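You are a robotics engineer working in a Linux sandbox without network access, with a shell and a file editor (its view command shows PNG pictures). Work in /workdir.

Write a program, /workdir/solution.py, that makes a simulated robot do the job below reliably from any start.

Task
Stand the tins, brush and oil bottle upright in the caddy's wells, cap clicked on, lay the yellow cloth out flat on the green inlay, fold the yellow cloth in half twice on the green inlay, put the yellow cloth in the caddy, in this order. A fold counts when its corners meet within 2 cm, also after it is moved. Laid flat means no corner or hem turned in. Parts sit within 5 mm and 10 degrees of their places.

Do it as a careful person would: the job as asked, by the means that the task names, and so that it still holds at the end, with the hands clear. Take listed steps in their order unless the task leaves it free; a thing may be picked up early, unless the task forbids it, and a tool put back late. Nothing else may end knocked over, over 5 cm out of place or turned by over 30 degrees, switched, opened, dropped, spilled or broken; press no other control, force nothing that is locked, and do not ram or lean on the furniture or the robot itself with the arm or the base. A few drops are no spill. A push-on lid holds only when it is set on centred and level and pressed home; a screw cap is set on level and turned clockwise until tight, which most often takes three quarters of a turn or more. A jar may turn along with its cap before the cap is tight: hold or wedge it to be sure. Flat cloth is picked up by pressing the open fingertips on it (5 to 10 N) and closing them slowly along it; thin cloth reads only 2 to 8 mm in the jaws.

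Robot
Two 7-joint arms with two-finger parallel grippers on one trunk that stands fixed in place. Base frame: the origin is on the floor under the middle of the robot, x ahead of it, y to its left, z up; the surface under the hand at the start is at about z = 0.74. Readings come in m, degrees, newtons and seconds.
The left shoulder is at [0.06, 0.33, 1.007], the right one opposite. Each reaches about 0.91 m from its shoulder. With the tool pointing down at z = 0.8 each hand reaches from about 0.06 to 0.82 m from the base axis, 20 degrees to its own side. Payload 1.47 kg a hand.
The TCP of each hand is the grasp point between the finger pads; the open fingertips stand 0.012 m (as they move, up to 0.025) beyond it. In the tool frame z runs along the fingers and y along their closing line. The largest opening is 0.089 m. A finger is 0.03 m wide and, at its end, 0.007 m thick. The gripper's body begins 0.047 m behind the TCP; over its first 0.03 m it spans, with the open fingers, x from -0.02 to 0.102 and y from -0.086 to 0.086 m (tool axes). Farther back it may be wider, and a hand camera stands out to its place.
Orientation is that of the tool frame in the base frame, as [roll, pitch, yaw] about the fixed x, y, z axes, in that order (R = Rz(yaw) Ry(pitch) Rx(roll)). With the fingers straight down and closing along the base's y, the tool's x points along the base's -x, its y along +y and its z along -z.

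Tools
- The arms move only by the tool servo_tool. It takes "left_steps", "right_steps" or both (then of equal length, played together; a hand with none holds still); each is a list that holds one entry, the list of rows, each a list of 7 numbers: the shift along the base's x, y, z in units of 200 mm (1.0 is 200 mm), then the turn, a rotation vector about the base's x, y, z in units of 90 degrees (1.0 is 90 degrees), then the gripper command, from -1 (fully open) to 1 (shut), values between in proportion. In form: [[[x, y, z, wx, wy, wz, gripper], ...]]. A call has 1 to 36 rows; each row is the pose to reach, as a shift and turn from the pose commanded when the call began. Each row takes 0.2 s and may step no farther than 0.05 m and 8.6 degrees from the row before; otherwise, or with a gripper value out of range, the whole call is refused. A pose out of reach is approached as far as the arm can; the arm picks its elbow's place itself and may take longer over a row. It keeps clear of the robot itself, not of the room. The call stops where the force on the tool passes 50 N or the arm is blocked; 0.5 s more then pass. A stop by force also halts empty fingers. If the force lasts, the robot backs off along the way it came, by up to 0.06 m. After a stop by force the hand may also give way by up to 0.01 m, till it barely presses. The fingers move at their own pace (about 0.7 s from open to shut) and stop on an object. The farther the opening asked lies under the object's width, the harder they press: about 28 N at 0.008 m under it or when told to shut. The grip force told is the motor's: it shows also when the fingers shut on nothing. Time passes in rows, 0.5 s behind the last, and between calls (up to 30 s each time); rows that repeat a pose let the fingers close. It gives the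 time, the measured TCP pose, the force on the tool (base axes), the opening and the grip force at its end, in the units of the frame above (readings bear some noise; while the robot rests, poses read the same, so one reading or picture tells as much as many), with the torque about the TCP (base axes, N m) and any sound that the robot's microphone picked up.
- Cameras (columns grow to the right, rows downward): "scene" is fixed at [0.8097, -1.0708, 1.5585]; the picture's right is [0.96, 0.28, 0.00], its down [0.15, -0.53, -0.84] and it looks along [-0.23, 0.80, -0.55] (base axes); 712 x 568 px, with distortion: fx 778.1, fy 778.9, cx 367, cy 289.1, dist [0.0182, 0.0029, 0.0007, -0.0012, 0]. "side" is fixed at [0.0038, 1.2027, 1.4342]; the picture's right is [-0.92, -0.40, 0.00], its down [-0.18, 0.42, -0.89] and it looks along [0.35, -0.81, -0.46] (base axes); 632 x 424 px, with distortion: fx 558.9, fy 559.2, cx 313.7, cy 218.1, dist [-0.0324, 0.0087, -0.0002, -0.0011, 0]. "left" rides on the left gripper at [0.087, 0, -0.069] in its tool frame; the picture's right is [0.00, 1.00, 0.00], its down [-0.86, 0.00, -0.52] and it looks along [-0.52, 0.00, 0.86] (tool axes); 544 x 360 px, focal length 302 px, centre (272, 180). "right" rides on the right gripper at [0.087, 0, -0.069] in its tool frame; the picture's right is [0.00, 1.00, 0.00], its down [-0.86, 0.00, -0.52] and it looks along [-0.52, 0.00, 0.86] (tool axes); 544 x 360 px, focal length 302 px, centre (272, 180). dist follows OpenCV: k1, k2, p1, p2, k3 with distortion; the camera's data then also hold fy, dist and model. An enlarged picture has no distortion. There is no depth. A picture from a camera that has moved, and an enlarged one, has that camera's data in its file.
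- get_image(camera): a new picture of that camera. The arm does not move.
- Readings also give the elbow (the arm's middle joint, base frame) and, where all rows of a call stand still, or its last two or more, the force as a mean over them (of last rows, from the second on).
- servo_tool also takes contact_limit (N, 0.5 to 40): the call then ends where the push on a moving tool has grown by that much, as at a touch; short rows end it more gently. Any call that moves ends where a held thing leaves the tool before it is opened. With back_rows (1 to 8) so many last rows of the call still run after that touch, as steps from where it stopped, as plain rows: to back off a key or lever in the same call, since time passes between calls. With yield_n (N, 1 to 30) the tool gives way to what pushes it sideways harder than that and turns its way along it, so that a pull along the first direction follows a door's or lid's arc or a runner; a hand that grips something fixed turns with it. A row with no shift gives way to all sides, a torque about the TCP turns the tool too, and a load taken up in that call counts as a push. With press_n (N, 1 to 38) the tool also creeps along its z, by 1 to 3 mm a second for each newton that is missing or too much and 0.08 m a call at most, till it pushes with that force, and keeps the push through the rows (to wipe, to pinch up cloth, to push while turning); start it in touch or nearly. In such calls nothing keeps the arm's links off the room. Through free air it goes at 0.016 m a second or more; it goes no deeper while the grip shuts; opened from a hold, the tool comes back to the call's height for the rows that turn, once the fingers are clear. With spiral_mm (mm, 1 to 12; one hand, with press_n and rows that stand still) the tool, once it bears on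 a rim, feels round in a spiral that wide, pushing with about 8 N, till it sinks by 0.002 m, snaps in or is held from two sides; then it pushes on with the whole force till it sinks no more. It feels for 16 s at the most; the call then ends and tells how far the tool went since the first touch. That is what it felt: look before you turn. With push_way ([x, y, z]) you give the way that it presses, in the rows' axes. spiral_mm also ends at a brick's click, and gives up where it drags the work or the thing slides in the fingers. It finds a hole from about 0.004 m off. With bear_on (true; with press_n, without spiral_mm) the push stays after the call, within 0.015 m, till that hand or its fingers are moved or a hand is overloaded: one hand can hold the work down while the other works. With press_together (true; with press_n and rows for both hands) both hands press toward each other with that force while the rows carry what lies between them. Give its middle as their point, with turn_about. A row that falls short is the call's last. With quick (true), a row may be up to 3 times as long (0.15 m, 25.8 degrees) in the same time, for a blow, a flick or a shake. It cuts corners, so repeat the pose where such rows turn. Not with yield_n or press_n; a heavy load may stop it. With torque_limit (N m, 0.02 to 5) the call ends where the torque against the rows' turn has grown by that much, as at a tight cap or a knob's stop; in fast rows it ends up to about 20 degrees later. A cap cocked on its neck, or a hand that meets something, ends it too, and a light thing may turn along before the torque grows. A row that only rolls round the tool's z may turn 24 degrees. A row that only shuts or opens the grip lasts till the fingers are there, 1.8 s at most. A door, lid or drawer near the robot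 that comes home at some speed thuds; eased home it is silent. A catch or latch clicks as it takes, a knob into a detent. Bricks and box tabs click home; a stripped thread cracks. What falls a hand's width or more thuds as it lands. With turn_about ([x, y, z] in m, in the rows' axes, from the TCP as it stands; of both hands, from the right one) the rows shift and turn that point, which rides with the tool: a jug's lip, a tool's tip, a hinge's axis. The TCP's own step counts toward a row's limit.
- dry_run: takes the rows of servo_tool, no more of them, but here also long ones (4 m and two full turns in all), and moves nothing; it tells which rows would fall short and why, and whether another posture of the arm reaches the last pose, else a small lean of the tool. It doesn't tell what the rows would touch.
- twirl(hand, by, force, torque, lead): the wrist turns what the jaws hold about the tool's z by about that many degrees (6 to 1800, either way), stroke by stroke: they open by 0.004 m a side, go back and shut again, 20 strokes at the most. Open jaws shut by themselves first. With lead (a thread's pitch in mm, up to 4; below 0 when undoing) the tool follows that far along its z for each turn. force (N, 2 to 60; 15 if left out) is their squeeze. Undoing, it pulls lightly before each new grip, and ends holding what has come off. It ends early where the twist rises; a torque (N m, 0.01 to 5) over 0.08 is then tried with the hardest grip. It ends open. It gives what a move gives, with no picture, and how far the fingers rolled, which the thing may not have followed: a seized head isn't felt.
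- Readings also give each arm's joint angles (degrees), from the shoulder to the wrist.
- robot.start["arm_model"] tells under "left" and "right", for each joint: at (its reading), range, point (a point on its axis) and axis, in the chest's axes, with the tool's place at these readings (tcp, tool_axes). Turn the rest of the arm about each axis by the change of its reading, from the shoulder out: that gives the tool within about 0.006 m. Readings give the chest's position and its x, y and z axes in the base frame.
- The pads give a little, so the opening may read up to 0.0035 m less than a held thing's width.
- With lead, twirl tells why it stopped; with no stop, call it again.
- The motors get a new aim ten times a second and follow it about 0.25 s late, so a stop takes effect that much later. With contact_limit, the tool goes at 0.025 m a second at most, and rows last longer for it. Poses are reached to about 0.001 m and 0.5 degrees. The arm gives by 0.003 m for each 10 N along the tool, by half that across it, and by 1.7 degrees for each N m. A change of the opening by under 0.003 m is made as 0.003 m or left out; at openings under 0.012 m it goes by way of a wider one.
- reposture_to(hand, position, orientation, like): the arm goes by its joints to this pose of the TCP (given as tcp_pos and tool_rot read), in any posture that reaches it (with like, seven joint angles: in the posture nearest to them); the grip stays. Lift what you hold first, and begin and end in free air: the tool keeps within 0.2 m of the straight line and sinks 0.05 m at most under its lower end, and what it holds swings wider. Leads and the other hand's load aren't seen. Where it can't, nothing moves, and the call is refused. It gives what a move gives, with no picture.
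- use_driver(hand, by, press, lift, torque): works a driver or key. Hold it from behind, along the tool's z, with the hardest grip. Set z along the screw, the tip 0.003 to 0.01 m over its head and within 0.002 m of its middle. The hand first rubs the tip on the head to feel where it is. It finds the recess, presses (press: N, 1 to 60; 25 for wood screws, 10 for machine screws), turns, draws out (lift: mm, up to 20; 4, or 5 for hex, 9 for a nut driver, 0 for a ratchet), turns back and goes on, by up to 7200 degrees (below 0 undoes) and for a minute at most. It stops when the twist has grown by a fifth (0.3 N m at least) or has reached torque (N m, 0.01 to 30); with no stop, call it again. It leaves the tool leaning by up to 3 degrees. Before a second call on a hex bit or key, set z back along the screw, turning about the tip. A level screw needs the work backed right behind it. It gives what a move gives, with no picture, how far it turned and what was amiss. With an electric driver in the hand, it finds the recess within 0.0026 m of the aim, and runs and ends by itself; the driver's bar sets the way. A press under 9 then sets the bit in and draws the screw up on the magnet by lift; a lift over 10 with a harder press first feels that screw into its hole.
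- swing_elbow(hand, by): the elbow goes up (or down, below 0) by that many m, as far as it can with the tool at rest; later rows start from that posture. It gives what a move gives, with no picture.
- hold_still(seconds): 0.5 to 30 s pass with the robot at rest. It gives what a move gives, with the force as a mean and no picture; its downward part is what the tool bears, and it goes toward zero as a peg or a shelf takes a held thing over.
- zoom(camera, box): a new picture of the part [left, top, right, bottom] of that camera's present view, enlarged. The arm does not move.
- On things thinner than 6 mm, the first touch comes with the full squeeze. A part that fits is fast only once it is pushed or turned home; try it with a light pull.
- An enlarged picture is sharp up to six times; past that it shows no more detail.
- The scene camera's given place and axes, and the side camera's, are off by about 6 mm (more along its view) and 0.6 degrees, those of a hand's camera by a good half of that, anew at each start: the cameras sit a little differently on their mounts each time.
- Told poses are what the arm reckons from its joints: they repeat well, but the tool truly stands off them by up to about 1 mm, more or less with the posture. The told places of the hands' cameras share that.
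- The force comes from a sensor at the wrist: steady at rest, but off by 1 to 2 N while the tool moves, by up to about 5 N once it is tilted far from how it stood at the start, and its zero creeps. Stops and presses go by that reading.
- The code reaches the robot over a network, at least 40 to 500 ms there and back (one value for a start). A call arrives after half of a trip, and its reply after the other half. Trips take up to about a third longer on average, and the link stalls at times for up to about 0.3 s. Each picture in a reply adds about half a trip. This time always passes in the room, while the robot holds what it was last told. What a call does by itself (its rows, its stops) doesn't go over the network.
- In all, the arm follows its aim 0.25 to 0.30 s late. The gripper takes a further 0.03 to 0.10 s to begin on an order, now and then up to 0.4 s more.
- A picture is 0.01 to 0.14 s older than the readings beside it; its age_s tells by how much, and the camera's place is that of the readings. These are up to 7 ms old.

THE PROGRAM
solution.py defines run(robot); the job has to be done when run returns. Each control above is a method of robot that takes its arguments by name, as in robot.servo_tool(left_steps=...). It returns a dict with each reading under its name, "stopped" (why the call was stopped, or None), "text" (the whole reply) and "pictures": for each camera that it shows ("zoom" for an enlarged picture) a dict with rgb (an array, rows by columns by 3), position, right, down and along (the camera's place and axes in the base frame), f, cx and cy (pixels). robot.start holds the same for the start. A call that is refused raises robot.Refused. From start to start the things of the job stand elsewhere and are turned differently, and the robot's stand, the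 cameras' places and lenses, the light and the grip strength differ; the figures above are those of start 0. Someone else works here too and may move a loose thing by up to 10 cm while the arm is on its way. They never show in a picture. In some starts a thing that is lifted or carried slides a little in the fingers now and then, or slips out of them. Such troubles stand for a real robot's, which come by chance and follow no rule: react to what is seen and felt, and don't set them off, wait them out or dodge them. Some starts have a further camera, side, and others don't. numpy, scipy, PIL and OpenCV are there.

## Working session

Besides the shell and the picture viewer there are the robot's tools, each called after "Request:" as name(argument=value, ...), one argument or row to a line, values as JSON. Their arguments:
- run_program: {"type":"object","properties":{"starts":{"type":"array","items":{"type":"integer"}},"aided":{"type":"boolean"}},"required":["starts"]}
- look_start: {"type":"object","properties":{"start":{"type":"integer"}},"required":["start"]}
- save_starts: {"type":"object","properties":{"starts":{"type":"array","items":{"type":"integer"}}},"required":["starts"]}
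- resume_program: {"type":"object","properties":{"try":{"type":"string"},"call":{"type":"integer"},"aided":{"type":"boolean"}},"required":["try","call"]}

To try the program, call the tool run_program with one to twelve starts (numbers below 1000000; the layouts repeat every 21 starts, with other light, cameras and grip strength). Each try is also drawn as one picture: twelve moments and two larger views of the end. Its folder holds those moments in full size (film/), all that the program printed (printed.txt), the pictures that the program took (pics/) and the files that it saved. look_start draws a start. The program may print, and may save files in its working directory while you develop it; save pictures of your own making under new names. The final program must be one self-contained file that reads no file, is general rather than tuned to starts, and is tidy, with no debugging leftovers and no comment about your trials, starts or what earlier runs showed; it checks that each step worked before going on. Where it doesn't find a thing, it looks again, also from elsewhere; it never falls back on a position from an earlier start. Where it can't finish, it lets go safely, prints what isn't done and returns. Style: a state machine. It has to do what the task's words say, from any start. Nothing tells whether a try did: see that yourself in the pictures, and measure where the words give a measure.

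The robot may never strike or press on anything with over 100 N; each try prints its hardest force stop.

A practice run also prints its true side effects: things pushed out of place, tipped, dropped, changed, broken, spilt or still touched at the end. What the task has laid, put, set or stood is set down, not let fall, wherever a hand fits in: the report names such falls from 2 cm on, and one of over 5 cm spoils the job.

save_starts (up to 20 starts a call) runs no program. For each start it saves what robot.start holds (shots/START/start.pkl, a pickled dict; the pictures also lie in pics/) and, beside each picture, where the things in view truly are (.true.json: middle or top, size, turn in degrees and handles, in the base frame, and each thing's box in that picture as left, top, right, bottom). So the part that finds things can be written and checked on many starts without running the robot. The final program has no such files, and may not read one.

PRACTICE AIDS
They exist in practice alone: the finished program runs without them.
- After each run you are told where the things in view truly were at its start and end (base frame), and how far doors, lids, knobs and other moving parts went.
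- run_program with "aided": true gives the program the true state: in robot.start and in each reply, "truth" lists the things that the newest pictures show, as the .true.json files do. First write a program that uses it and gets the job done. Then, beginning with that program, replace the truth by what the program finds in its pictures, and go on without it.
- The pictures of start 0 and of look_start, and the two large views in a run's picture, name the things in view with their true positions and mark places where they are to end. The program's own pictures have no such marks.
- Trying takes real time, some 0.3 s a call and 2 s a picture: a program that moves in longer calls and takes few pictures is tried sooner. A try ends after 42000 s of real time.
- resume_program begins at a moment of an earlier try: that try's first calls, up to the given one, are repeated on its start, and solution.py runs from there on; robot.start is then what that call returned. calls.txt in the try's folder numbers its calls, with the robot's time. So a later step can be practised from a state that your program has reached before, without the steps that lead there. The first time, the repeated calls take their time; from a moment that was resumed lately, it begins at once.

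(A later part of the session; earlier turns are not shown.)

```bash
cd /workdir; cat src/75_pincher*
```

```text
# ----------------------------------------------------------------------------
# Looking at the cloth, pinching it and letting it go
# ----------------------------------------------------------------------------

# Where the cloth is pinched, the azimuth along which the jaws had best close, and from how wide.
# With `inward` the fingers have to lean that way, so that they bear on the cloth's very edge.
Pinch = collections.namedtuple("Pinch", "point way opening inward", defaults=[None])
DOWN = [0, 0, -1]


def pinching(pinch, level, face, lean):
    """The pose whose fingertips rest on both sides of the pinch's point."""
    q = pose((0, 0, 0), face, lean, pinch.opening)
    heel = -PAD * np.clip(lean / 8, -1, 1)
    q[:3] = at(pinch.point, level) - axes(q) @ [heel, 0, tip_length(pinch.opening)]
    q[:2] -= 0.008 * np.clip(lean / 15, -1, 1) * heading(face)
    return q


def swept_spheres(q):
    """The hand, with the points that its fingertips pass as they shut."""
    centres, radii = hand_spheres(q)
    swept = tip_of(q) + np.array(list(itertools.product((-PAD, PAD), np.linspace(-q[6] / 2, q[6] / 2, 9), [0]))) @ axes(q).T
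    return np.vstack([centres, swept]), np.pad(radii, (0, len(swept)))


def resting(hand, q, level, by=(0.0, 0.0), opening=0.0):
    """The pose with its tips shifted, and its lowest point at a level."""
    q = moved(by_tip(hand, at(tip_of(q)[:2] + by, level + 0.003), q[3], q[4:6]), opening=opening)
    return moved(q, UP * (level - lowest(q)))


class Hold:
    """The poses in which both hands have the cloth, to be carried about as one."""

    def __init__(self, poses, table):
        self.poses, self.table = poses, table
        left, right = (tip_of(poses[h])[:2] for h in HANDS)
        self.middle, self.span, self.line = (left + right) / 2, norm(left - right), 90 + wrap(azimuth(left - right) - 90)

    def at(self, xy, height, line=90.0, back=0.0):
        """The poses with their middle over xy, the left hand at the azimuth `line` from the right one,
        and the fingers leaned back toward the cloth that they draw."""
        turn = line - self.line
        spin, half = turning(np.radians(turn) * UP)[:2, :2], heading(line) * self.span / 2
        return {h: by_tip(h, at(xy + SIDE[h] * half, self.table + height), q[3] + turn, spin @ q[4:6] + back * heading(line + 90))
                for h, q in self.poses.items()}

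    def straighten(self, xy, height):
        """Takes as much lean out of the hands as they can do without, side by side over xy."""
        leaning = self.poses
        for share in np.linspace(0, 1, 5):
            self.poses = {h: pose(q, q[3], share * q[4:6], q[6]) for h, q in leaning.items()}
            if arms_gap(*self.at(xy, height).values()) > 0.03:
                break

    def lifting(self, xy, height):
        """The stations that lift the cloth and turn it on the way to xy, till the hands stand abreast."""
        first = min(height, 0.15)
        return [self.at(self.middle + share * (xy - self.middle), first + share * (height - first),
                        self.line + share * (90 - self.line)) for share in np.linspace(0, 1, 6)]


class Pincher:
    def __init__(self, scout):
        self.scout, self.arms, self.eyes, self.room = scout, scout.arms, scout.eyes, scout.room
        self.inlay = None

    def overview(self, xy):
        view = self.scout.view_of("left", at(xy, self.room.table), 0.48, (0, -8, -16, -24), (0,))
        if view is None:
            raise Trouble("the left hand cannot look at the inlay")
        return view

    def find_inlay(self):
        for x, y in ((-0.09, 0.3), (-0.15, 0.2), (0.0, 0.35)):
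            self.inlay = Inlay.find(self.overview(self.room.caddy.top[:2] + (x, y)), self.room.table)
            if self.inlay:
                caddy = self.room.caddy
                self.inlay.right = max(self.inlay.right, *(caddy.point(*caddy.HALF * (s, 1))[1] + 0.005 for s in (-1, 1)))
                log('   inlay', self.inlay.near, self.inlay.right, self.inlay.left, len(self.inlay.others), self.room.caddy.top, self.room.caddy.yaw, self.eyes.correction['left'].tolist())  #DBG
                return
        raise Trouble("the inlay was not found")

    def look(self):
        """The cloth as it lies now, from as many places as it takes to see all of it."""
        inlay, level = self.inlay, self.room.table + 0.002
        plan = Plan((inlay.near - 0.1, inlay.right - 0.3), (inlay.near + 0.62, inlay.right + 0.6), 0.001)
        spots = np.array([(0.17, 0.18), (0.05, 0.18), (0.3, 0.18), (0.2, -0.02), (0.2, 0.38)]) + (inlay.near, inlay.right)
        self.scout.travel({"left": viewing(at(spots[0], level), 0.48), "right": Scout.PARKED["right"]})
        views = []
        for spot in spots:
            views.append(self.overview(spot))
            sheet = Sheet.find(views, plan, level)
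            if sheet and sheet.whole:
                break
        if sheet is None:
            raise Trouble("the cloth was not found")
        if len(views) == 1:
            low, high = sheet.border.min(0) - 0.015, sheet.border.max(0) + 0.015
            views.insert(0, self.eyes.zoom("left", views[0], np.array([at(low, level), at(high, level)])))
            sheet = Sheet.find(views, plan, level) or sheet
        logsheet(self, sheet, views)  #DBG
        return sheet

    def trails(self):
        """Whether the scene camera shows cloth at the table's edge."""
        inlay, view = self.inlay, self.eyes.look("scene")
        strip = Plan((inlay.near - 0.05, inlay.right - 0.02), (inlay.near + 0.005, inlay.left + 0.02), 0.004)
        return cloth_coloured(strip.lay(view, self.room.table)[0] * (view.grey.mean() / view.grey)).sum() > 12

    def floor(self, xy):
        """The height of what the cloth lies on."""
        return self.room.caddy.tray()[2] if self.room.caddy.over_tray(at(xy, 0)) else self.room.table

    def wrists_clear(self, poses):
        return all(norm(q[4:6]) < 50 and self.room.clearance(*wrist_spheres(h, q)) > 0.01 for h, q in poses.items())

    def stances(self, hand, pinch, turn=0.0, offs=(0,)):
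        """Poses for a pinch with their costs, cheapest first; the hand has to be free to turn on by `turn`."""
        found, out, level = [], outward(hand, pinch.point), self.floor(pinch.point)
        for off, side in itertools.product(offs, (90, -90)):
            face = out + wrap(pinch.way + off + side - out)
            for lean in range(-24, 49, 6):
                q = pinching(pinch, level, face, lean)
                if pinch.inward is not None and q[4:6] @ pinch.inward < 11:
                    continue
                if abs(face - out) < 160 and abs(face + turn - out) < 155 and in_reach(hand, q) and self.wrists_clear({hand: q}):
                    centres, radii = swept_spheres(moved(q, 0.004 * UP))
                    if min(self.room.clearance(centres, radii), self.inlay.clearance(centres, radii)) > 0.0035:
                        found.append((abs(off) / 25 + abs(lean) / 30 + (lean / 40) ** 2 + abs(face + turn / 2 - out) / 300, q))
        return sorted(found, key=lambda f: f[0])[:30]

    def holds_for(self, pinches, xy, height, offs=(0,)):
        """The handiest holds at two pinches, {hand: pinch}, that can be lifted to over xy: [(cost, hold)]."""
        turn = wrap(90 - azimuth(pinches["left"].point - pinches["right"].point))
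        options = [[(cost, q, arm_spheres(h, q)) for cost, q in self.stances(h, pinches[h], turn, offs)] for h in HANDS]
        found = []
        for (a, left, first), (b, right, second) in sorted(itertools.product(*options), key=lambda o: o[0][0] + o[1][0])[:150]:
            hold = Hold({"left": left, "right": right}, self.room.table)
            gap = gap_between(first, second)
            if gap > 0.015 and all(abs(left[3] - h.poses["left"][3]) + abs(right[3] - h.poses["right"][3]) > 40 for _, h in found):
                gap = min([gap] + [arms_gap(*poses.values()) for poses in hold.lifting(xy, height)])
                found += [(a + b + 20 * max(0, 0.04 - gap), hold)] * (gap > 0.01)
            if len(found) == 3:
                break
        return found

    def least_gap(self, way):
        rows = self.arms.rows(by_hand(way), 0.025, 12)
        return min(map(arms_gap, rows["left"], rows["right"])) if len(rows) == 2 else 1.0

    def approach(self, poses, onward=()):
        """Brings the hands to just over poses, each from its own side, if the arms can go there and onward."""
        over = {h: moved(q, 0.03 * UP) for h, q in poses.items()}
        aside = {h: drawn_in(h, moved(q, (-0.04, 0.1 * SIDE[h], 0.1))) for h, q in over.items()}
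        ways = [self.scout.way_to(over, via=via) for via in (None, aside)]
        for gap, way in sorted(((self.least_gap(way), way) for way in ways), key=lambda w: -min(round(w[0], 2), 0.04)):
            log('   way gap', round(gap, 3), len(way))  #DBG
            if gap > 0.01 and self.arms.can_follow(by_hand(way + [poses, *onward])):
                self.arms.go(by_hand(way))
                return True
        return False

    def load(self, hand):
        """The force on a hand, and the torque about its fingertips."""
        q, force = self.arms.pose(hand), self.arms.force(hand)
        return np.array([force, self.arms.read(hand, "ft_torque") - np.cross(tip_of(q) - q[:3], force)])

    def press(self, poses, force):
        """Comes down from just over poses and presses on the cloth, rocking each hand until both of its
        fingertips bear alike. Returns the reading that stands for the force."""
        arms = self.arms
        arms.go({h: [moved(q, 0.013 * UP)] for h, q in poses.items()}, step=0.012)
        idle = {h: self.load(h) for h in poses}
        reading = float(np.clip(force + np.mean([load[0, 2] for load in idle.values()]), 2, 30))
        rock = {h: np.zeros(7) for h in poses}
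        arms.move({h: [moved(q, 0.005 * UP)] for h, q in poses.items()})
        for _ in range(7):
            arms.move({h: [arms.pose(h) + rock[h]] * 4 for h in poses}, press_n=reading, push_way=DOWN)
            even = True
            for h, q in poses.items():
                push, torque = self.load(h) - idle[h]
                line, lever = unit(axes(q)[:2, 1]), q[6] / 2 + 0.0035
                uneven = across(torque) @ line / (force * lever)
                rock[h][4:6] = line * np.clip(uneven, -1, 1) * 0.9
                even &= push[2] > 0.6 * force and (abs(uneven) < 0.15 or q[6] == 0)
                log('   press', h, round(push[2], 1), round(uneven, 2), arms.pose(h)[4:6].round(2))  #DBG
            if even:
                break
        return reading

    def holds(self, hand):
        return 0.0007 < self.arms.width(hand) < 0.02 and self.arms.opening[hand] < 0.001

    def tighten(self, hands):
        """Shuts the jaws once more where the cloth has given way and left them slack."""
        arms = self.arms
        for _ in range(3):
            slack = [h for h in hands if arms.read(h, "finger_force") < 16]
            if slack:
                log('   SLACK', [(arms.width(h), float(arms.read(h, "finger_force"))) for h in slack])  #DBG
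                arms.move({h: [moved(arms.pose(h), opening=opening) for opening in (0.007, 0.0, 0.0)] for h in slack})

    def nip(self, poses, force):
        """Presses the open fingertips on the cloth and shuts them slowly. Returns the reading that stands for the force."""
        arms = self.arms
        reading = self.press(poses, force)
        arms.move({h: [moved(arms.pose(h), opening=share * q[6]) for share in (*np.linspace(1, 0, 9), 0, 0)]
                   for h, q in poses.items()}, press_n=reading, push_way=DOWN)
        self.tighten(poses)
        log('   NIP', force, [arms.width(h) for h in poses])  #DBG
        return reading

    def scoop(self, hand, q, inward, force):
        """Sweeps the cloth's edge toward the inner finger, which stays still, and squeezes it only once the
        fingertips are off the table, so that the layers do not slide on each other. Tells whether it is held."""
        arms = self.arms
        reading = self.press({hand: q}, force)
        arms.move({hand: [moved(arms.pose(hand), at(inward, 0) * (q[6] - opening) / 2, opening=opening)
                          for opening in (*np.linspace(q[6], 0.014, 7), 0.014, 0.014)]}, press_n=reading, push_way=DOWN)
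        raised = moved(arms.pose(hand), 0.008 * UP)
        arms.move({hand: [raised] + [moved(raised, opening=0.0)] * 2})
        self.tighten([hand])
        log('   PINCH', 0.0, [arms.width(hand)])  #DBG
        return self.holds(hand)

    def unpinch(self, poses, reading):
        """Opens the pressing fingertips again, which draws the cloth out flat, and lifts them off it."""
        arms = self.arms
        arms.move({h: [moved(arms.pose(h), opening=share * q[6]) for share in (0.25, 0.5, 0.75, 1, 1, 1)]
                   for h, q in poses.items()}, press_n=reading, push_way=DOWN)
        arms.move({h: [moved(arms.pose(h), 0.008 * UP)] for h in poses})

    def lift(self, hands, height):
        """Lifts the pinched cloth a little and tells whether all hands hold it."""
        arms = self.arms
        arms.move({h: [arms.pose(h)] * 3 for h in hands}, press_n=3, push_way=DOWN)
        arms.go({h: [moved(arms.pose(h), share * height * UP) for share in (0.4, 1)] for h in hands})
        log('   PINCH', 0.0, [arms.width(h) for h in hands], [arms.pose(h)[3:].round(3).tolist() for h in hands])  #DBG
        return all(self.holds(h) for h in hands)

    def pinch(self, poses, force, lift=0.025):
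        self.nip(poses, force)
        return self.lift(poses, lift)

    def carry(self, stations, **options):
        self.arms.go(by_hand(stations), **options)
        if not all(self.holds(h) for h in stations[0]):
            raise Trouble("the cloth has slipped out")

    def lowered(self, poses, height):
        return {h: resting(h, q, self.room.table + height) for h, q in poses.items()}

    def let_go(self, hands, level, stroke=(0.0, 0.0)):
        """Opens the jaws, strokes the pinched bit down with their tips at a level, and lifts them."""
        arms, ways = self.arms, {}
        for h in hands:
            q = arms.pose(h)
            height = max(level, lowest(q)) if arms.force(h)[2] > 8 else level
            way = [resting(h, q, height, share * np.array(stroke), 0.02) for share in (0.33, 0.67, 1)]
            ways[h] = way + [moved(way[-1], 0.05 * UP)]
        arms.move({h: [moved(arms.pose(h), opening=0.014)] for h in hands})
        arms.move(ways)

    def set_down(self, hands=HANDS):
        """Lowers what the hands hold onto the inlay, where they are, and lets go."""
        self.arms.move(by_hand([self.lowered({h: self.arms.pose(h) for h in hands}, 0.012)]), step=0.02, contact_limit=8)
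        self.let_go(hands, min(lowest(self.arms.pose(h)) for h in hands))

    def bring_back(self):
        """Draws cloth that one hand or both still hold over the inlay and sets it down there."""
        arms, inlay = self.arms, self.inlay
        hands = [h for h in HANDS if self.holds(h)]
        if hands:
            if len(hands) == 1:
                self.scout.park(*(h for h in HANDS if h not in hands))
            middle = np.mean([tip_of(arms.pose(h)) for h in hands], axis=0)
            spot = np.array([inlay.near + 0.28, inlay.middle(SHORT), self.room.table + 0.09])
            lift = UP * max(0, spot[2] - middle[2])
            arms.move({h: [by_tip(h, tip_of(arms.pose(h)) + by, arms.pose(h)[3], arms.pose(h)[4:6]) for by in (lift, spot - middle)]
                       for h in hands}, step=0.03)
            self.set_down(hands)
```

```bash
cd /workdir; head -c 29000 src/80_folder*
```

```text
# ----------------------------------------------------------------------------
# Spreading, squaring and folding the cloth, and putting it away
# ----------------------------------------------------------------------------

class Folder(Pincher):
    OFFS = (0, 15, -15, 30, -30, 45, -45, 60, -60, 75, -75)
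    HIGH = 0.44
    STRIP = 0.007
    RETAKES = ((-0.003, 0.0, 0.044, 0), (0.003, 0.006, 0.044, 0), (0.0, -0.002, 0.048, 2), (0.0, 0.006, 0.038, 3.5))
    ASLANT = ((0.09, -0.09, 0.47), (0.07, -0.1, 0.4), (0.17, -0.02, 0.19), (0.28, 0.07, 0.05), (0.32, 0.1, 0.02))

    def __init__(self, scout):
        super().__init__(scout)
        self.missed = []
        self.crosswise = False
        self.creased = {"near": False, "far": False}
        self.curls = {1: 0.0, -1: 0.0}
        self.top = 1

    # Spreading

    @staticmethod
    def corner_pinch(corner, toward):
        """A pinch in a corner that closes square to its side that leads toward another corner."""
        inward = unit(corner.sides.sum(0))
        along, other = sorted(corner.sides, key=lambda side: -side @ unit(toward - corner.tip))
        if corner.sharp > 0.4 and abs(along @ other) < 0.35:
            return Pinch(corner.tip + 0.016 * along + 0.0105 * other, azimuth(across(along)), 0.043)
        return Pinch(corner.tip + 0.022 * inward, azimuth(inward), 0.046)

    def corner_pairs(self, sheet, wanted):
        """Corners for the left and the right hand, best those near the wanted points,
        else the cloth's own that end a whole short side: [(score, a, b)]."""
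        options = []
        corners = [c for c in sheet.corners if c.tip[0] > self.inlay.near - 0.02]
        for a, b in itertools.permutations(corners, 2):
            span, line = norm(a.tip - b.tip), unit(a.tip - b.tip)
            if span > 0.12 and abs(wrap(90 - azimuth(line))) < 115:
                between = b.tip + np.linspace(0.15, 0.85, 8)[:, None] * span * line
                edge = ramp(np.mean([sheet.off_outline(p) for p in between]), 0.018, 0.008) * max(a.sharp, b.sharp)
                ahead = ramp(-(sheet.middle - a.tip) @ across(line), 0.0, 0.05) * ramp(line[1], 0.3, 0.8)
                whole = max(4 * ramp(abs(span - SHORT + 0.002), 0.02, 0.01), 2.5 * ramp(abs(span - LONG), 0.02, 0.01),
                            1.5 * ramp(abs(span - 0.285), 0.07, 0.035))
                score = (1.5 * (a.sharp + b.sharp) + 5 * min(span, 0.3) + edge * (1.5 + 1.2 * ahead + whole)
                         - 2 * (span > LONG + 0.025) - 4 * (self.crosswise and span > 0.35)
                         - sum(0.8 for p in self.missed for c in (a, b) if norm(p - c.tip) < 0.04)
                         + sum(6 for p in wanted for c in (a, b) if norm(p - c.tip) < 0.04))
                options.append((score, a, b))
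        return sorted(options, key=lambda o: -o[0])

    def take_corners(self, sheet, xy, wanted):
        """Pinches the cloth at the best two corners that can be reached and lifted; None if it isn't held."""
        pairs, options = self.corner_pairs(sheet, wanted), []
        for score, a, b in pairs[:30]:
            if len(options) < 8:
                pinches = {"left": self.corner_pinch(a, b.tip), "right": self.corner_pinch(b, a.tip)}
                options += [(score - 0.4 * cost, hold, a, b) for cost, hold in self.holds_for(pinches, xy, self.HIGH, self.OFFS)]
        for score, hold, a, b in sorted(options, key=lambda o: -o[0]):
            if self.approach(hold.poses, hold.lifting(xy, self.HIGH)):
                log('   choose', round(score, 2), round(pairs[0][0], 2), round(hold.line), [(c.tip.round(3).tolist(), round(c.sharp, 2)) for c in (a, b)])  #DBG
                self.missed += [a.tip, b.tip]
                if self.pinch(hold.poses, 6):
                    return hold
                self.missed = self.missed[:-2] + [c.tip for h, c in zip(HANDS, (a, b)) if not self.holds(h)]
                self.set_down()
                return None
        self.fetch(sheet)
        return None

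    def fetch(self, sheet):
        """Draws the cloth toward the near middle of the lane with one hand, so that other corners come in reach."""
        inlay = self.inlay
        goal = np.array([inlay.near + 0.15, inlay.middle(SHORT)])
        inner = sheet.border[::25] + 0.03 * np.array([unit(sheet.middle - p) for p in sheet.border[::25]])
        spots = [p for p in inner if p[0] > inlay.near + 0.01 and all(norm(p - other) > 0.04 for other in self.missed)]
        by = goal - sheet.middle if norm(goal - sheet.middle) > 0.05 else np.array([0.1, 0.0])
        for spot, hand in itertools.product(sorted(spots, key=lambda p: -p @ by)[:12], HANDS):
            for _, q in self.stances(hand, Pinch(spot, azimuth(by), 0.05), 0, self.OFFS)[:1]:
                end = np.maximum(spot + by, (inlay.near + 0.04, inlay.right + 0.04))
                there = {hand: by_tip(hand, at(end, self.room.table + 0.06), q[3], q[4:6])}
                self.scout.park(*HANDS)
                if self.approach({hand: q}, [there]):
                    self.missed.append(spot)
                    if self.pinch({hand: q}, 8, lift=0.05):
                        self.carry([there], step=0.03)
                    return self.set_down([hand])
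        raise Trouble("no part of the cloth can be reached")

    def drape(self, hold, y, low, end):
        """Lowers the hanging cloth before the table's edge and draws it along the line y onto the inlay,
        as far as x = end or until nothing trails."""
        near = self.inlay.near
        limit = near + 0.2
        while limit < near + LONG + 0.03 and self.wrists_clear(hold.at((limit + 0.005, y), 0.003)):
            limit += 0.005
        before, last = near - 0.06, min(near + LONG - 0.012, limit - 0.03)
        end = min(end, last)
        log('   DRAPE', round(end - near, 3), round(limit - near, 3))  #DBG
        self.carry([hold.at((before, y), self.HIGH)] + [hold.at((before, y), low)] * 3)
        self.carry([hold.at((before + share * (end - before), y), height)
                    for share, height in ((0.35, 0.6 * low), (0.75, 0.045), (0.95, 0.025))], step=0.03)
        while end < last and self.trails():
            end = min(end + 0.06, last)
            self.carry([hold.at((end - 0.015, y), 0.025)], step=0.02)
        self.carry([self.lowered(hold.at((end, y), 0.0), 0.004)], step=0.02)
        logcloth2(self, 'laid')  #DBG
        self.let_go(HANDS, self.room.table + 0.003, (min(0.04, limit - end), 0))
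        self.missed = []

    def spread(self, sheet, wanted=()):
        """Lifts the cloth by two corners, pulls it taut and lays it out."""
        arms, inlay = self.arms, self.inlay
        aloft = np.array([inlay.near + 0.06, inlay.middle(SHORT)])
        hold = self.take_corners(sheet, aloft, wanted)
        if hold is None:
            return
        creased, self.creased = self.creased, dict.fromkeys(self.creased, False)
        turned_over = (sheet.middle - hold.middle) @ heading(hold.line - 90) > 0.05
        self.carry(hold.lifting(aloft, self.HIGH))
        arms.move({h: [moved(arms.pose(h), (0, SIDE[h] * max(0.02, 0.48 - hold.span) / 2, 0))] for h in HANDS},
                  step=0.02, contact_limit=3)
        hold = Hold({h: arms.pose(h) for h in HANDS}, self.room.table)
        log('   TAUT', round(hold.span, 4), arms.force('left'), arms.force('right'))  #DBG
        by_its_end = sheet.nearly_open and abs(hold.span - 0.265) < 0.035
        low, length = (0.3, LONG) if by_its_end else (0.16, 0.23)
        ends = ("far", "near") if turned_over else ("near", "far")
        self.creased = {end: by_its_end and creased[was] for end, was in zip(("near", "far"), ends)}
        y = inlay.middle(min(hold.span, LONG - 0.03) + 0.025)
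        self.crosswise, hold.span = hold.span > 0.34, min(hold.span - 0.005, 0.33)
        hold.straighten((inlay.near + 0.1, y), 0.1)
        self.carry([hold.at((aloft[0], y), self.HIGH)])
        self.drape(hold, y, low, inlay.near + length)

    def unhem(self, sheet):
        """Spreads the cloth by the long side whose hem stands up; pinched and pulled taut, that is bent back."""
        aside = (1 - self.flatter_side(sheet, 0.3, {1: 0.0, -1: 0.0})) / 2
        self.spread(sheet, [sheet.point(0, aside), sheet.point(1, aside)])

    def peel(self, hand, q):
        """Pinches lightly, anew if need be, until the jaws have the top layer alone; failing that, more layers."""
        for opening, force, thickest in ((0.03, 4, 0.003), (0.027, 4, 0.003), (0.034, 3, 0.003), (0.04, 7, 0.02)):
            if self.pinch({hand: moved(q, opening=opening)}, force, lift=0.012) and self.arms.width(hand) < thickest:
                return True
            self.arms.shift(hand, opening=0.03)
        return False

    def shake_out(self, sheet):
        """Lifts the cloth by the top layer at one corner, so that its folds fall open, and lays it out aslant.
        As only one hand has it, it stays over the table."""
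        inlay, table = self.inlay, self.room.table
        y = inlay.middle(SHORT)
        self.scout.park(*HANDS)
        self.crosswise = False
        self.creased = dict.fromkeys(self.creased, False)
        for corner in sorted(sheet.corners, key=lambda c: norm(c.tip - (inlay.near, inlay.right))
                             + sum(norm(p - c.tip) < 0.04 for p in self.missed)):
            inward = unit(corner.sides.sum(0))
            pinch = Pinch(corner.tip + 0.038 * inward, azimuth(inward), 0.04)
            for hand in sorted(HANDS, key=lambda h: -SIDE[h] * y) * int(pinch.point[0] > inlay.near):
                tips = [at(pinch.point, table + 0.2)] + [(inlay.near + ahead, y + SIDE[hand] * aside, table + height)
                                                        for ahead, aside, height in self.ASLANT]
                for _, q in self.stances(hand, pinch, 0, self.OFFS)[:2]:
                    way = [{hand: by_tip(hand, np.array(tip), q[3])} for tip in tips]
                    if self.approach({hand: q}, way):
                        self.missed.append(corner.tip)
                        if self.peel(hand, q):
                            self.carry(way[:2])
                            self.carry(way[2:] + [self.lowered(way[-1], 0.004)], step=0.03)
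                            self.let_go([hand], table + 0.003, 0.025 * unit((1, SIDE[hand])))
                            self.missed = []
                        return
        self.fetch(sheet)

    # Shifting it with the fingertips

    def touch(self, spots, ways, force):
        """Presses the shut fingertips on the cloth at spots from which they can slide on by ways, both given by hand.
        Returns the reading that stands for the force, or None if they cannot get there."""
        ends = {}
        for h, spot in spots.items():
            out, level = outward(h, spot), self.floor(spot)
            ends[h] = resting(h, by_tip(h, at(spot + ways[h], level), out + wrap(azimuth(ways[h]) - out, 180)), level)
        poses = {h: moved(q, at(-ways[h], 0)) for h, q in ends.items()}
        return self.press(poses, force) if self.wrists_clear(ends) and self.approach(poses, [ends]) else None

    def slide(self, ways, reading):
        """Slides the pressing fingertips by ways and lifts them."""
        arms = self.arms
        arms.move({h: [moved(arms.pose(h), at(way, 0))] * 3 for h, way in ways.items()},
                  step=max(0.002, *(norm(way) / 10 for way in ways.values())), press_n=reading, push_way=DOWN)
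        arms.move({h: [moved(arms.pose(h), 0.04 * UP)] for h in ways})

    def draw(self, choices, ways, force):
        """Draws the cloth by ways with the fingertips, at the first choice of spots that they can get to."""
        for spots in choices:
            reading = self.touch(spots, ways, force)
            if reading:
                return self.slide(ways, reading)

    def settle(self, sheet):
        """Draws the cloth by its far end till all of it is on the inlay."""
        near, right, left = self.inlay.overhang(sheet.border)
        ends = {h: sheet.border[np.argmax(sheet.border @ (1, SIDE[h]))] for h in HANDS}
        by = np.array([0.07 if near > 0.018 else max(near + 0.008, 0.004), max(right + 0.006, 0) - max(left + 0.006, 0)])
        log('   SETTLE', by.round(4))  #DBG
        self.draw([{h: end + inset * unit(sheet.middle - end) for h, end in ends.items()} for inset in np.arange(0.035, 0.13, 0.015)],
                  {h: by for h in HANDS}, 6)

    def square(self, sheet):
        """Pulls the shorter diagonal of the flat cloth out, so that its corners stand square."""
        choices = [{h: sheet.point(far if SIDE[h] * sheet.skew < 0 else 0.08, 0.5 + 0.42 * SIDE[h]) for h in HANDS}
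                   for far in (0.92, 0.88, 0.84)]
        pull = unit(choices[0]["left"] - choices[0]["right"]) * (0.0055 + abs(sheet.skew) / 1.1)
        log('   SQUARE', round(sheet.skew * 1000, 1))  #DBG
        self.draw(choices, {h: SIDE[h] * pull / 2 for h in HANDS}, 7)

    # Folding

    @staticmethod
    def line_pinches(left, right, open_end=None):
        return {h: Pinch(point, azimuth(across(left - right)), 0.044, SIDE[h] * unit(right - left) if h == open_end else None)
                for h, point in zip(HANDS, (left, right))}

    def crease(self, sheet):
        """Creases the near half of the flat cloth along its middle, and draws it flat again. Once the cloth is
        turned over and folded, this half lies under the other, out of the fingers' reach, and bends where it was creased."""
        near_end, middle = sheet.point(0, 0.5), sheet.point(0.5, 0.5)
        line = unit(middle - near_end)
        points = (near_end + 0.018 * line, middle - 0.04 * line)
        options = [option for order in (1, -1) for option in self.holds_for(self.line_pinches(*points[::order]), np.mean(points, 0), 0.02)]
        for _, hold in sorted(options, key=lambda o: o[0]):
            if self.approach(hold.poses):
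                reading = self.nip(hold.poses, 5.5)
                self.creased["near"] = all(map(self.holds, HANDS))
                logcloth2(self, 'creased')  #DBG
                return self.unpinch(hold.poses, reading)
        raise Trouble("the line to be creased cannot be reached")

    def take_line(self, left, right, force, xy, height, open_end=None):
        """Pinches up the cloth at two points and lifts it to over xy, so that it hangs in halves from the line
        through them; None if it isn't held. Where it lies doubled, with an open end at one hand, both layers have
        to be squeezed: the pinch is made anew while the jaws have one alone, or a pleat props them apart."""
        aside, pinches = unit(across(left - right)), self.line_pinches(left, right, open_end)

        def single():
            return open_end and self.arms.width(open_end) < 0.00305

        for _, hold in self.holds_for(pinches, xy, height) + self.holds_for(self.line_pinches(left, right), xy, height):
            if self.approach(hold.poses, hold.lifting(xy, height)):
                log('   FOLD line', round(hold.line, 1), hold.middle.round(4), round(hold.span, 4))  #DBG
                poses, reading = hold.poses, self.nip(hold.poses, force)
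                for shift, deeper, opening, more in self.RETAKES:
                    if single() or open_end and self.arms.width(open_end) > 0.0075:
                        self.unpinch(poses, reading)
                        logcloth2(self, 'unpinched')  #DBG
                        poses = {h: moved(q, at(shift * aside + deeper * pinches[open_end].inward, 0), opening=opening)
                                 for h, q in hold.poses.items()}
                        reading = self.nip(poses, force + more)
                if single():
                    return self.unpinch(poses, reading)
                if not self.lift(HANDS, 0.015):
                    return self.set_down()
                logcloth2(self, 'pinched')  #DBG
                self.carry([hold.at(hold.middle, height, hold.line)] + hold.lifting(xy, height)[1:], step=0.025)
                return hold
        raise Trouble("the line to be folded along cannot be reached")

    def fold_first(self, sheet, force):
        """Folds the cloth across its length and draws it over the table's edge onto the inlay, the fold ahead.
        The lower half is left a trifle longer, so that a pinch at the open end takes both layers."""
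        near, y = self.inlay.near, self.inlay.middle(SHORT)
        left, right = (sheet.point(0, aside) + unit(sheet.point(1, aside) - sheet.point(0, aside))
                       * ((LONG + sheet.length(aside)) / 4 + 0.001 - self.STRIP / 2) for aside in (1, 0))
        inset = 0.018 * unit(left - right)
        self.curls = {-1: sheet.off_outline(sheet.quad[0]), 1: sheet.off_outline(sheet.quad[1])}
        hold = self.take_line(left - inset, right + inset, force, np.array([near - 0.06, y]), 0.214)
        if hold:
            self.carry([hold.at((near - 0.06, y), 0.124)] * 3, step=0.025)
            way = [hold.at((near + x, y), height) for x, height in ((0.037, 0.074), (0.164, 0.025), (0.214, 0.015))]
            self.carry(way + [self.lowered(way[-1], 0.008)], step=0.02)
            self.let_go(HANDS, self.room.table + 0.012, (0.02, 0))

    def flatter_side(self, sheet, ahead, curls):
        """The side (1 left, -1 right) where the cloth's border stands up less, at a share of the way ahead.
        Seen from over the other side, it seems to lie the farther out, the higher it stands.
        Corners that were seen to be curled count against their side."""
        level, aside, widths = self.room.table + 0.002, unit(sheet.point(ahead, 1) - sheet.point(ahead, 0)), {}
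        self.scout.park("right")
        for side in (1, -1):
            view = self.scout.view_of("left", at(sheet.point(ahead, 0.5 - 0.45 * side), level), 0.37, (0, -8, 12), (0,))
            seen = view and Sheet.find([view], sheet.plan, level)
            keep('side', [bare(view)] if view else [], (self.inlay.near, self.inlay.right))  #DBG
            if seen:
                abreast = np.abs((seen.border - sheet.point(ahead, 0.5)) @ across(aside)) < 0.03
                widths[side] = np.ptp(seen.border[abreast] @ aside)
        log('   SIDES', {side: round(1000 * w, 1) for side, w in widths.items()})  #DBG
        return min(curls, key=lambda side: 1.2 * curls[side] + (widths[side] if len(widths) == 2 else 0))

    def fold_second(self, sheet, force):
        """Folds the cloth across its width in the same way, with the flatter corners on top.
        The fold is left round, to be taken by later."""
        near, y = self.inlay.near, self.inlay.right + 0.23
        self.top = self.flatter_side(sheet, 0, self.curls)
        far_end, near_end = sheet.point(1, 0.5), sheet.point(0, 0.5)
        line = unit(far_end - near_end)
        points = (far_end - 0.04 * line, near_end + 0.0115 * line)[::self.top]
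        hold = self.take_line(*points, force, np.array([near - 0.01, y]), 0.16, HANDS[self.top > 0])
        if hold:
            for height in (0.16, 0.05):
                self.carry([hold.at((near - 0.09, y), height, back=15)] * 2, step=0.025)
            way = [hold.at((near + x, y), height, back=15) for x, height in ((0.01, 0.036), (0.094, 0.025), (0.145, 0.02))]
            self.carry(way + [self.lowered(way[-1], 0.008)], step=0.02)
            logcloth2(self, 'laid')  #DBG
            self.let_go(HANDS, self.room.table + 0.01)

    def press_corners(self, sheet):
        """Presses down the four corners of the twice folded cloth."""
        hand = "right" if self.top > 0 else "left"
        corner = sheet.point(0, (1 + SIDE[hand]) / 2)
        inward = unit(unit(sheet.point(1, (1 + SIDE[hand]) / 2) - corner) + unit(sheet.point(0, 0.5) - corner))
        self.scout.park(*(h for h in HANDS if h != hand))
        self.draw([{hand: corner + 0.02 * inward}], {hand: -1e-4 * inward}, 6)

    # Putting it away

    def view_tray(self):
        view = self.scout.view_of("right", self.room.caddy.tray(), 0.36)
        if view is None:
            raise Trouble("the right hand cannot look into the tray")
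        return view

    def towing(self, start, way):
        """The way from a point into the tray for a cloth that trails toward `way`: [(tip, turn of the cloth)]."""
        caddy = self.room.caddy
        gate, end, inward = caddy.point(0, 0.15)[:2], caddy.point(0, -0.028)[:2], heading(caddy.yaw - 90)
        a, b, c, d = start, start - 0.07 * way, gate - 0.65 * norm(gate - start) * inward, gate
        t = np.linspace(0, 1, 21)[1:, None]
        path = np.vstack([(1 - t) ** 3 * a + 3 * t * (1 - t) ** 2 * b + 3 * t ** 2 * (1 - t) * c + t ** 3 * d,
                          np.linspace(gate, end, 13)[1:]])
        found, trail = [], way
        for last, point in zip([start, *path], path):
            trail = unit(last + 0.07 * trail - point)
            height = np.interp((end - point) @ inward, (0, 0.004, 0.028, 0.09, 0.18, 0.25), (0.016, 0.025, 0.06, 0.07, 0.06, 0.025))
            found.append((at(point, self.room.table + height), wrap(azimuth(trail) - azimuth(way))))
        return found

    def stow(self, sheet, force):
        """Takes the folded cloth by the middle of its last fold and tows it over the caddy's side into the tray.
        Tells whether it was taken."""
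        spine, way = sheet.spine
        pinch = Pinch(spine + 0.0125 * way, azimuth(way), 0.045)
        path = self.towing(spine + 0.035 * way, way)
        for _, q in self.stances("right", pinch, path[-1][1])[:6]:
            stations = [{"right": by_tip("right", tip, q[3] + turn, (1 - k / len(path)) * q[4:6])} for k, (tip, turn) in enumerate(path)]
            if self.approach({"right": q}, stations[2::3] + stations[-1:]):
                if not self.scoop("right", q, way, force):
                    self.set_down(["right"])
                    return False
                logcloth2(self, 'laid')  #DBG
                self.carry(stations, step=0.02)
                logcloth2(self, 'laid')  #DBG
                self.let_go(["right"], self.room.caddy.tray()[2] + 0.01)
                return True
        raise Trouble("the folded cloth cannot be reached")

    def in_tray(self):
        """The cloth as it is seen in the caddy, if all of it lies in the tray, and how far its top layer stands back."""
        caddy, view = self.room.caddy, self.view_tray()
        level = caddy.tray()[2] + 0.004
        sheet = Sheet.find([view], Plan(caddy.top[:2] - 0.25, caddy.top[:2] + 0.3, 0.001), level)
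        logsheet(self, sheet, [view], 'tray')  #DBG
        if sheet and sheet.whole and all(caddy.over_tray(at(p + 0.05 * (sheet.middle - p), 0)) for p in sheet.border[::10]):
            return sheet, sheet.ledge(view, level, self.top < 0)
        return None, 0.0

    def smooth(self, sheet, ledge, force):
        """Strokes the top layer of the cloth in the tray out toward the open side, where its corner stands back."""
        corner, along, inward = sheet.left_corner(self.top < 0)
        log('   SMOOTH', round(ledge * 1000, 1), force)  #DBG
        self.draw([{"right": corner + run * along + (ledge + 0.025) * inward} for run in (0.028, 0.045, 0.07)],
                  {"right": (0.002 - ledge) * inward}, force)
```

```bash
cd /workdir; cat src/90_job.py; cat dev/show.py
```

```text
# ----------------------------------------------------------------------------
# The job, as a state machine: each state does one step, checks it and names the next state
# ----------------------------------------------------------------------------

class Job:
    SETBACKS, CLOTH_SETBACKS, TAKES, ROUNDS = 14, 40, 16, 80
    PATIENCE = 38000
    SLANTS = ((0, -15, -30), (-15, -30, 0), (15, 0, -30))
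    MISFIT = {1: 0.016, 2: 0.015}

    def __init__(self, robot):
        self.arms, self.room = Arms(robot), Room()
        self.scout = Scout(self.arms, Eyes(self.arms), self.room)
        self.stower, self.folder = Stower(self.scout), Folder(self.scout)
        self.setbacks, self.takes, self.tries = (collections.Counter() for _ in range(3))
        self.part = self.held = self.sheet = None
        self.clicked = self.was_flat = self.done = False
        self.folds = self.rounds = self.ledge = 0
        self.unflat = []
        self.began = time.monotonic()

    def run(self):
        state = self.get_ready
        while state:
            log('=====', state.__name__, self.part and self.part.name, _N[0])  #DBG
            self.tries[state] += 1
            try:
                state = state()
            except (Trouble, ValueError) as trouble:
                state = self.recover(state, trouble)

    def recover(self, state, trouble):
        """Empties the hands and takes the job up again by looking, unless this step has failed too often."""
        print(f"Setback: {trouble}")
        log('TROUBLE', trouble)  #DBG
        self.setbacks.update((self.part, state))
        try:
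            for hand in HANDS:
                self.arms.unlock(hand)
            if self.stower.holds():
                self.stower.put_back()
            elif self.stower.route:
                self.stower.let_go()
            elif self.folder.inlay:
                self.folder.bring_back()
            self.arms.part()
        except Trouble as more:
            print(f"Setback: {more}")
        if self.setbacks[self.part] > (self.SETBACKS if self.part else self.CLOTH_SETBACKS):
            return self.finish
        if self.room.caddy is None:
            return self.get_ready
        if self.part:
            return self.search_part
        return self.look_at_cloth if self.folder.inlay else self.find_inlay

    def get_ready(self):
        self.scout.travel({"left": Scout.PARKED["left"], "right": viewing((0.5, -0.27, self.room.table), 0.48, 90)})
        self.scout.measure_caddy()
        return self.next_part

    # The tins, the brush, the bottle and its cap

    def next_part(self):
        self.part = next((shape for shape in PARTS if shape not in self.room.stowed), None)
        if self.part is None:
            return self.find_inlay
        return self.locate_part if self.part in self.room.places else self.search_part

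    def search_part(self):
        self.stower.survey(self.part)
        return self.locate_part

    def locate_part(self):
        if not self.stower.locate(self.part, self.SLANTS[self.setbacks[self.part] % 3]):
            raise Trouble(f"the {self.part.name} or a thing near it is not where it was seen")
        (centre, axis), goal = self.room.places[self.part], self.room.goal(self.part)
        return self.check_part if norm(centre - goal[0]) < 0.004 and axis[2] > 0.98 else self.take_part

    def take_part(self):
        self.takes[self.part] += 1
        if self.takes[self.part] > self.TAKES:
            return self.finish
        if not self.stower.plan(self.part):
            return self.free_part
        self.held = self.stower.pick(self.part)
        return self.carry_part

    def free_part(self):
        self.stower.nudge(self.part)
        return self.search_part

    def carry_part(self):
        self.stower.carry(self.part)
        self.held = self.stower.regard_held(self.part, self.held)
        return self.put_part

    def put_part(self):
        goal = self.stower.route.goal
        self.stower.put(self.part, self.held, goal)
        return self.locate_part if self.room.caddy.over_tray(goal[0]) else self.check_part

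    def check_part(self):
        if not self.stower.is_home(self.part):
            self.scout.measure_caddy()
            if not self.stower.is_home(self.part, (-25, 20)):
                raise Trouble(f"the {self.part.name} does not stand in its place")
        if self.part is CAP and not self.clicked:
            return self.click_cap
        self.room.stowed.append(self.part)
        return self.next_part

    def click_cap(self):
        self.clicked = self.stower.press_cap()
        if not self.clicked:
            raise Trouble("the cap was not heard to click")
        return self.check_part

    # The cloth

    def find_inlay(self):
        self.scout.park("right")
        self.scout.calibrate_left()
        self.folder.find_inlay()
        return self.look_at_cloth

    def look_at_cloth(self):
        """Checks the last step on the cloth, and goes back as far as is needed if it did not work."""
        sheet = self.sheet = self.folder.look()
        while self.folds and sheet.misfit(self.folds) > self.MISFIT[self.folds]:
            self.folds -= 1
        if self.rounds > self.ROUNDS or time.monotonic() - self.began > self.PATIENCE:
            return self.finish
        if self.folds == 1 and self.tries[self.fold_cloth_again] > 2 or self.tries[self.stow_cloth] > 5:
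            self.folds = 0
        if self.folds == 2 and self.room.caddy.over_tray(at(sheet.middle, 0)):
            return self.check_cloth
        if self.folds == 2:
            return self.stow_cloth if self.tries[self.press_cloth] else self.press_cloth
        return self.fold_cloth_again if self.folds == 1 else self.judge_cloth

    def judge_cloth(self):
        """What the unfolded cloth needs to lie flat and square on the inlay."""
        sheet, overhang = self.sheet, self.folder.inlay.overhang(self.sheet.border)
        laid_out = sheet.area > 0.96 * LONG * SHORT and sheet.length() > sheet.width()
        if not self.tries[self.settle_cloth] and (overhang[0] > 0.018 or laid_out and overhang.max() > 0.002):
            return self.settle_cloth
        self.was_flat &= sheet.area > 0.85 * LONG * SHORT
        if laid_out and overhang.max() < 0.008:
            creased = self.folder.creased
            if sheet.flat:
                self.was_flat, self.unflat = True, []
            prepared = creased["far"] or self.setbacks[self.crease_cloth] > 5
            if prepared and self.was_flat and sheet.foldable and self.tries[self.fold_cloth] < 4:
                return self.square_cloth if abs(sheet.skew) > 0.003 and self.tries[self.square_cloth] < 2 else self.fold_cloth
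            if not creased["near"] and max(sheet.shortfalls()[2:4]) < 0.008 and self.tries[self.crease_cloth] < 2:
                return self.crease_cloth
        return self.spread_cloth

    def spread_cloth(self):
        """Lays the cloth out anew: by two corners, by a hem that keeps standing up,
        or by one corner where it lies doubled or gets no more open."""
        self.rounds += 1
        self.tries.clear()
        self.unflat.append(self.sheet)
        areas = [sheet.area / (LONG * SHORT) for sheet in self.unflat]
        stuck = len(areas) > 3 and np.ptp(areas[-3:]) < 0.04 and areas[-1] < 0.92
        if stuck or self.sheet.doubled or len(areas) > 10:
            self.unflat = []
            self.folder.shake_out(self.sheet)
        elif sum(sheet.hemmed for sheet in self.unflat[-4:]) == 4 and areas[-1] > areas[-2]:
            self.unflat = []
            self.folder.unhem(self.sheet)
        else:
            self.folder.spread(self.sheet)
        return self.look_at_cloth

    def settle_cloth(self):
        self.folder.settle(self.sheet)
        return self.look_at_cloth

    def crease_cloth(self):
        self.folder.crease(self.sheet)
        return self.look_at_cloth

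    def square_cloth(self):
        self.folder.square(self.sheet)
        return self.look_at_cloth

    def pinch_force(self, state):
        """A light press, under which the layers stay together; a firmer one each time that it has not held."""
        self.rounds += self.tries[state] > 1
        return min(3 + 1.5 * self.tries[state], 10)

    def fold_cloth(self):
        self.folds = 1
        self.folder.fold_first(self.sheet, self.pinch_force(self.fold_cloth) + 1)
        return self.look_at_cloth

    def fold_cloth_again(self):
        self.folds = 2
        self.folder.fold_second(self.sheet, self.pinch_force(self.fold_cloth_again))
        return self.look_at_cloth

    def press_cloth(self):
        self.folder.press_corners(self.sheet)
        return self.look_at_cloth

    def stow_cloth(self):
        self.scout.park("left")
        if not self.scout.caddy_stands(self.folder.view_tray()):
            self.scout.measure_caddy()
            return self.look_at_cloth
        taken = self.folder.stow(self.sheet, self.pinch_force(self.stow_cloth) + 0.5)
        return self.check_cloth if taken else self.look_at_cloth

    def check_cloth(self):
        self.sheet, self.ledge = self.folder.in_tray()
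        fits = self.sheet is not None and self.sheet.misfit(2, 0.01) < self.MISFIT[2]
        if fits and self.ledge > 0.009 and self.tries[self.smooth_cloth] < 3:
            return self.smooth_cloth
        self.done = fits and self.ledge < 0.0135
        self.folds = 0
        return self.finish if self.done else self.look_at_cloth

    def smooth_cloth(self):
        self.folder.smooth(self.sheet, self.ledge, 1.5 + 2.5 * self.tries[self.smooth_cloth])
        return self.check_cloth

    def finish(self):
        """Clears the hands and tells what is left undone."""
        with contextlib.suppress(Trouble):
            self.scout.park(*HANDS)
        undone = [f"the {shape.name} is not in its place" for shape in PARTS if shape not in self.room.stowed]
        undone += ["the cloth is not folded and in the caddy"] * (not self.done)
        print("Not done: " + "; ".join(undone) + "." if undone else "The job is done.")


def run(robot):
    truth0(robot)  #DBG
    Job(robot).run()
import sys,glob,re,numpy as np
from PIL import Image
ds=sorted(glob.glob('/workdir/runs/*'),key=lambda d:int(d.split('/')[-1].split('_')[0]))[-int(sys.argv[1]):]; rows=[]
for d in ds:
    print('==',d.split('/')[-1])
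    for l in open(d+'/log.txt'):
        if re.search('JOB|RES|SLACK|REFUSED|TROUBLE',l): print('  ',l.strip()[:190])
    t=[np.array(Image.open(f).convert('RGB')) for f in sorted(glob.glob(d+'/s[0-9]*.png'))]
    if t: rows.append(np.hstack(t))
if rows:
    W=max(r.shape[1] for r in rows); im=Image.fromarray(np.vstack([np.pad(r,((0,0),(0,W-r.shape[1]),(0,0))) for r in rows]))
    if im.width>2000: im=im.resize((2000,im.height*2000//im.width))
    im.save('/tmp/m.png')
```

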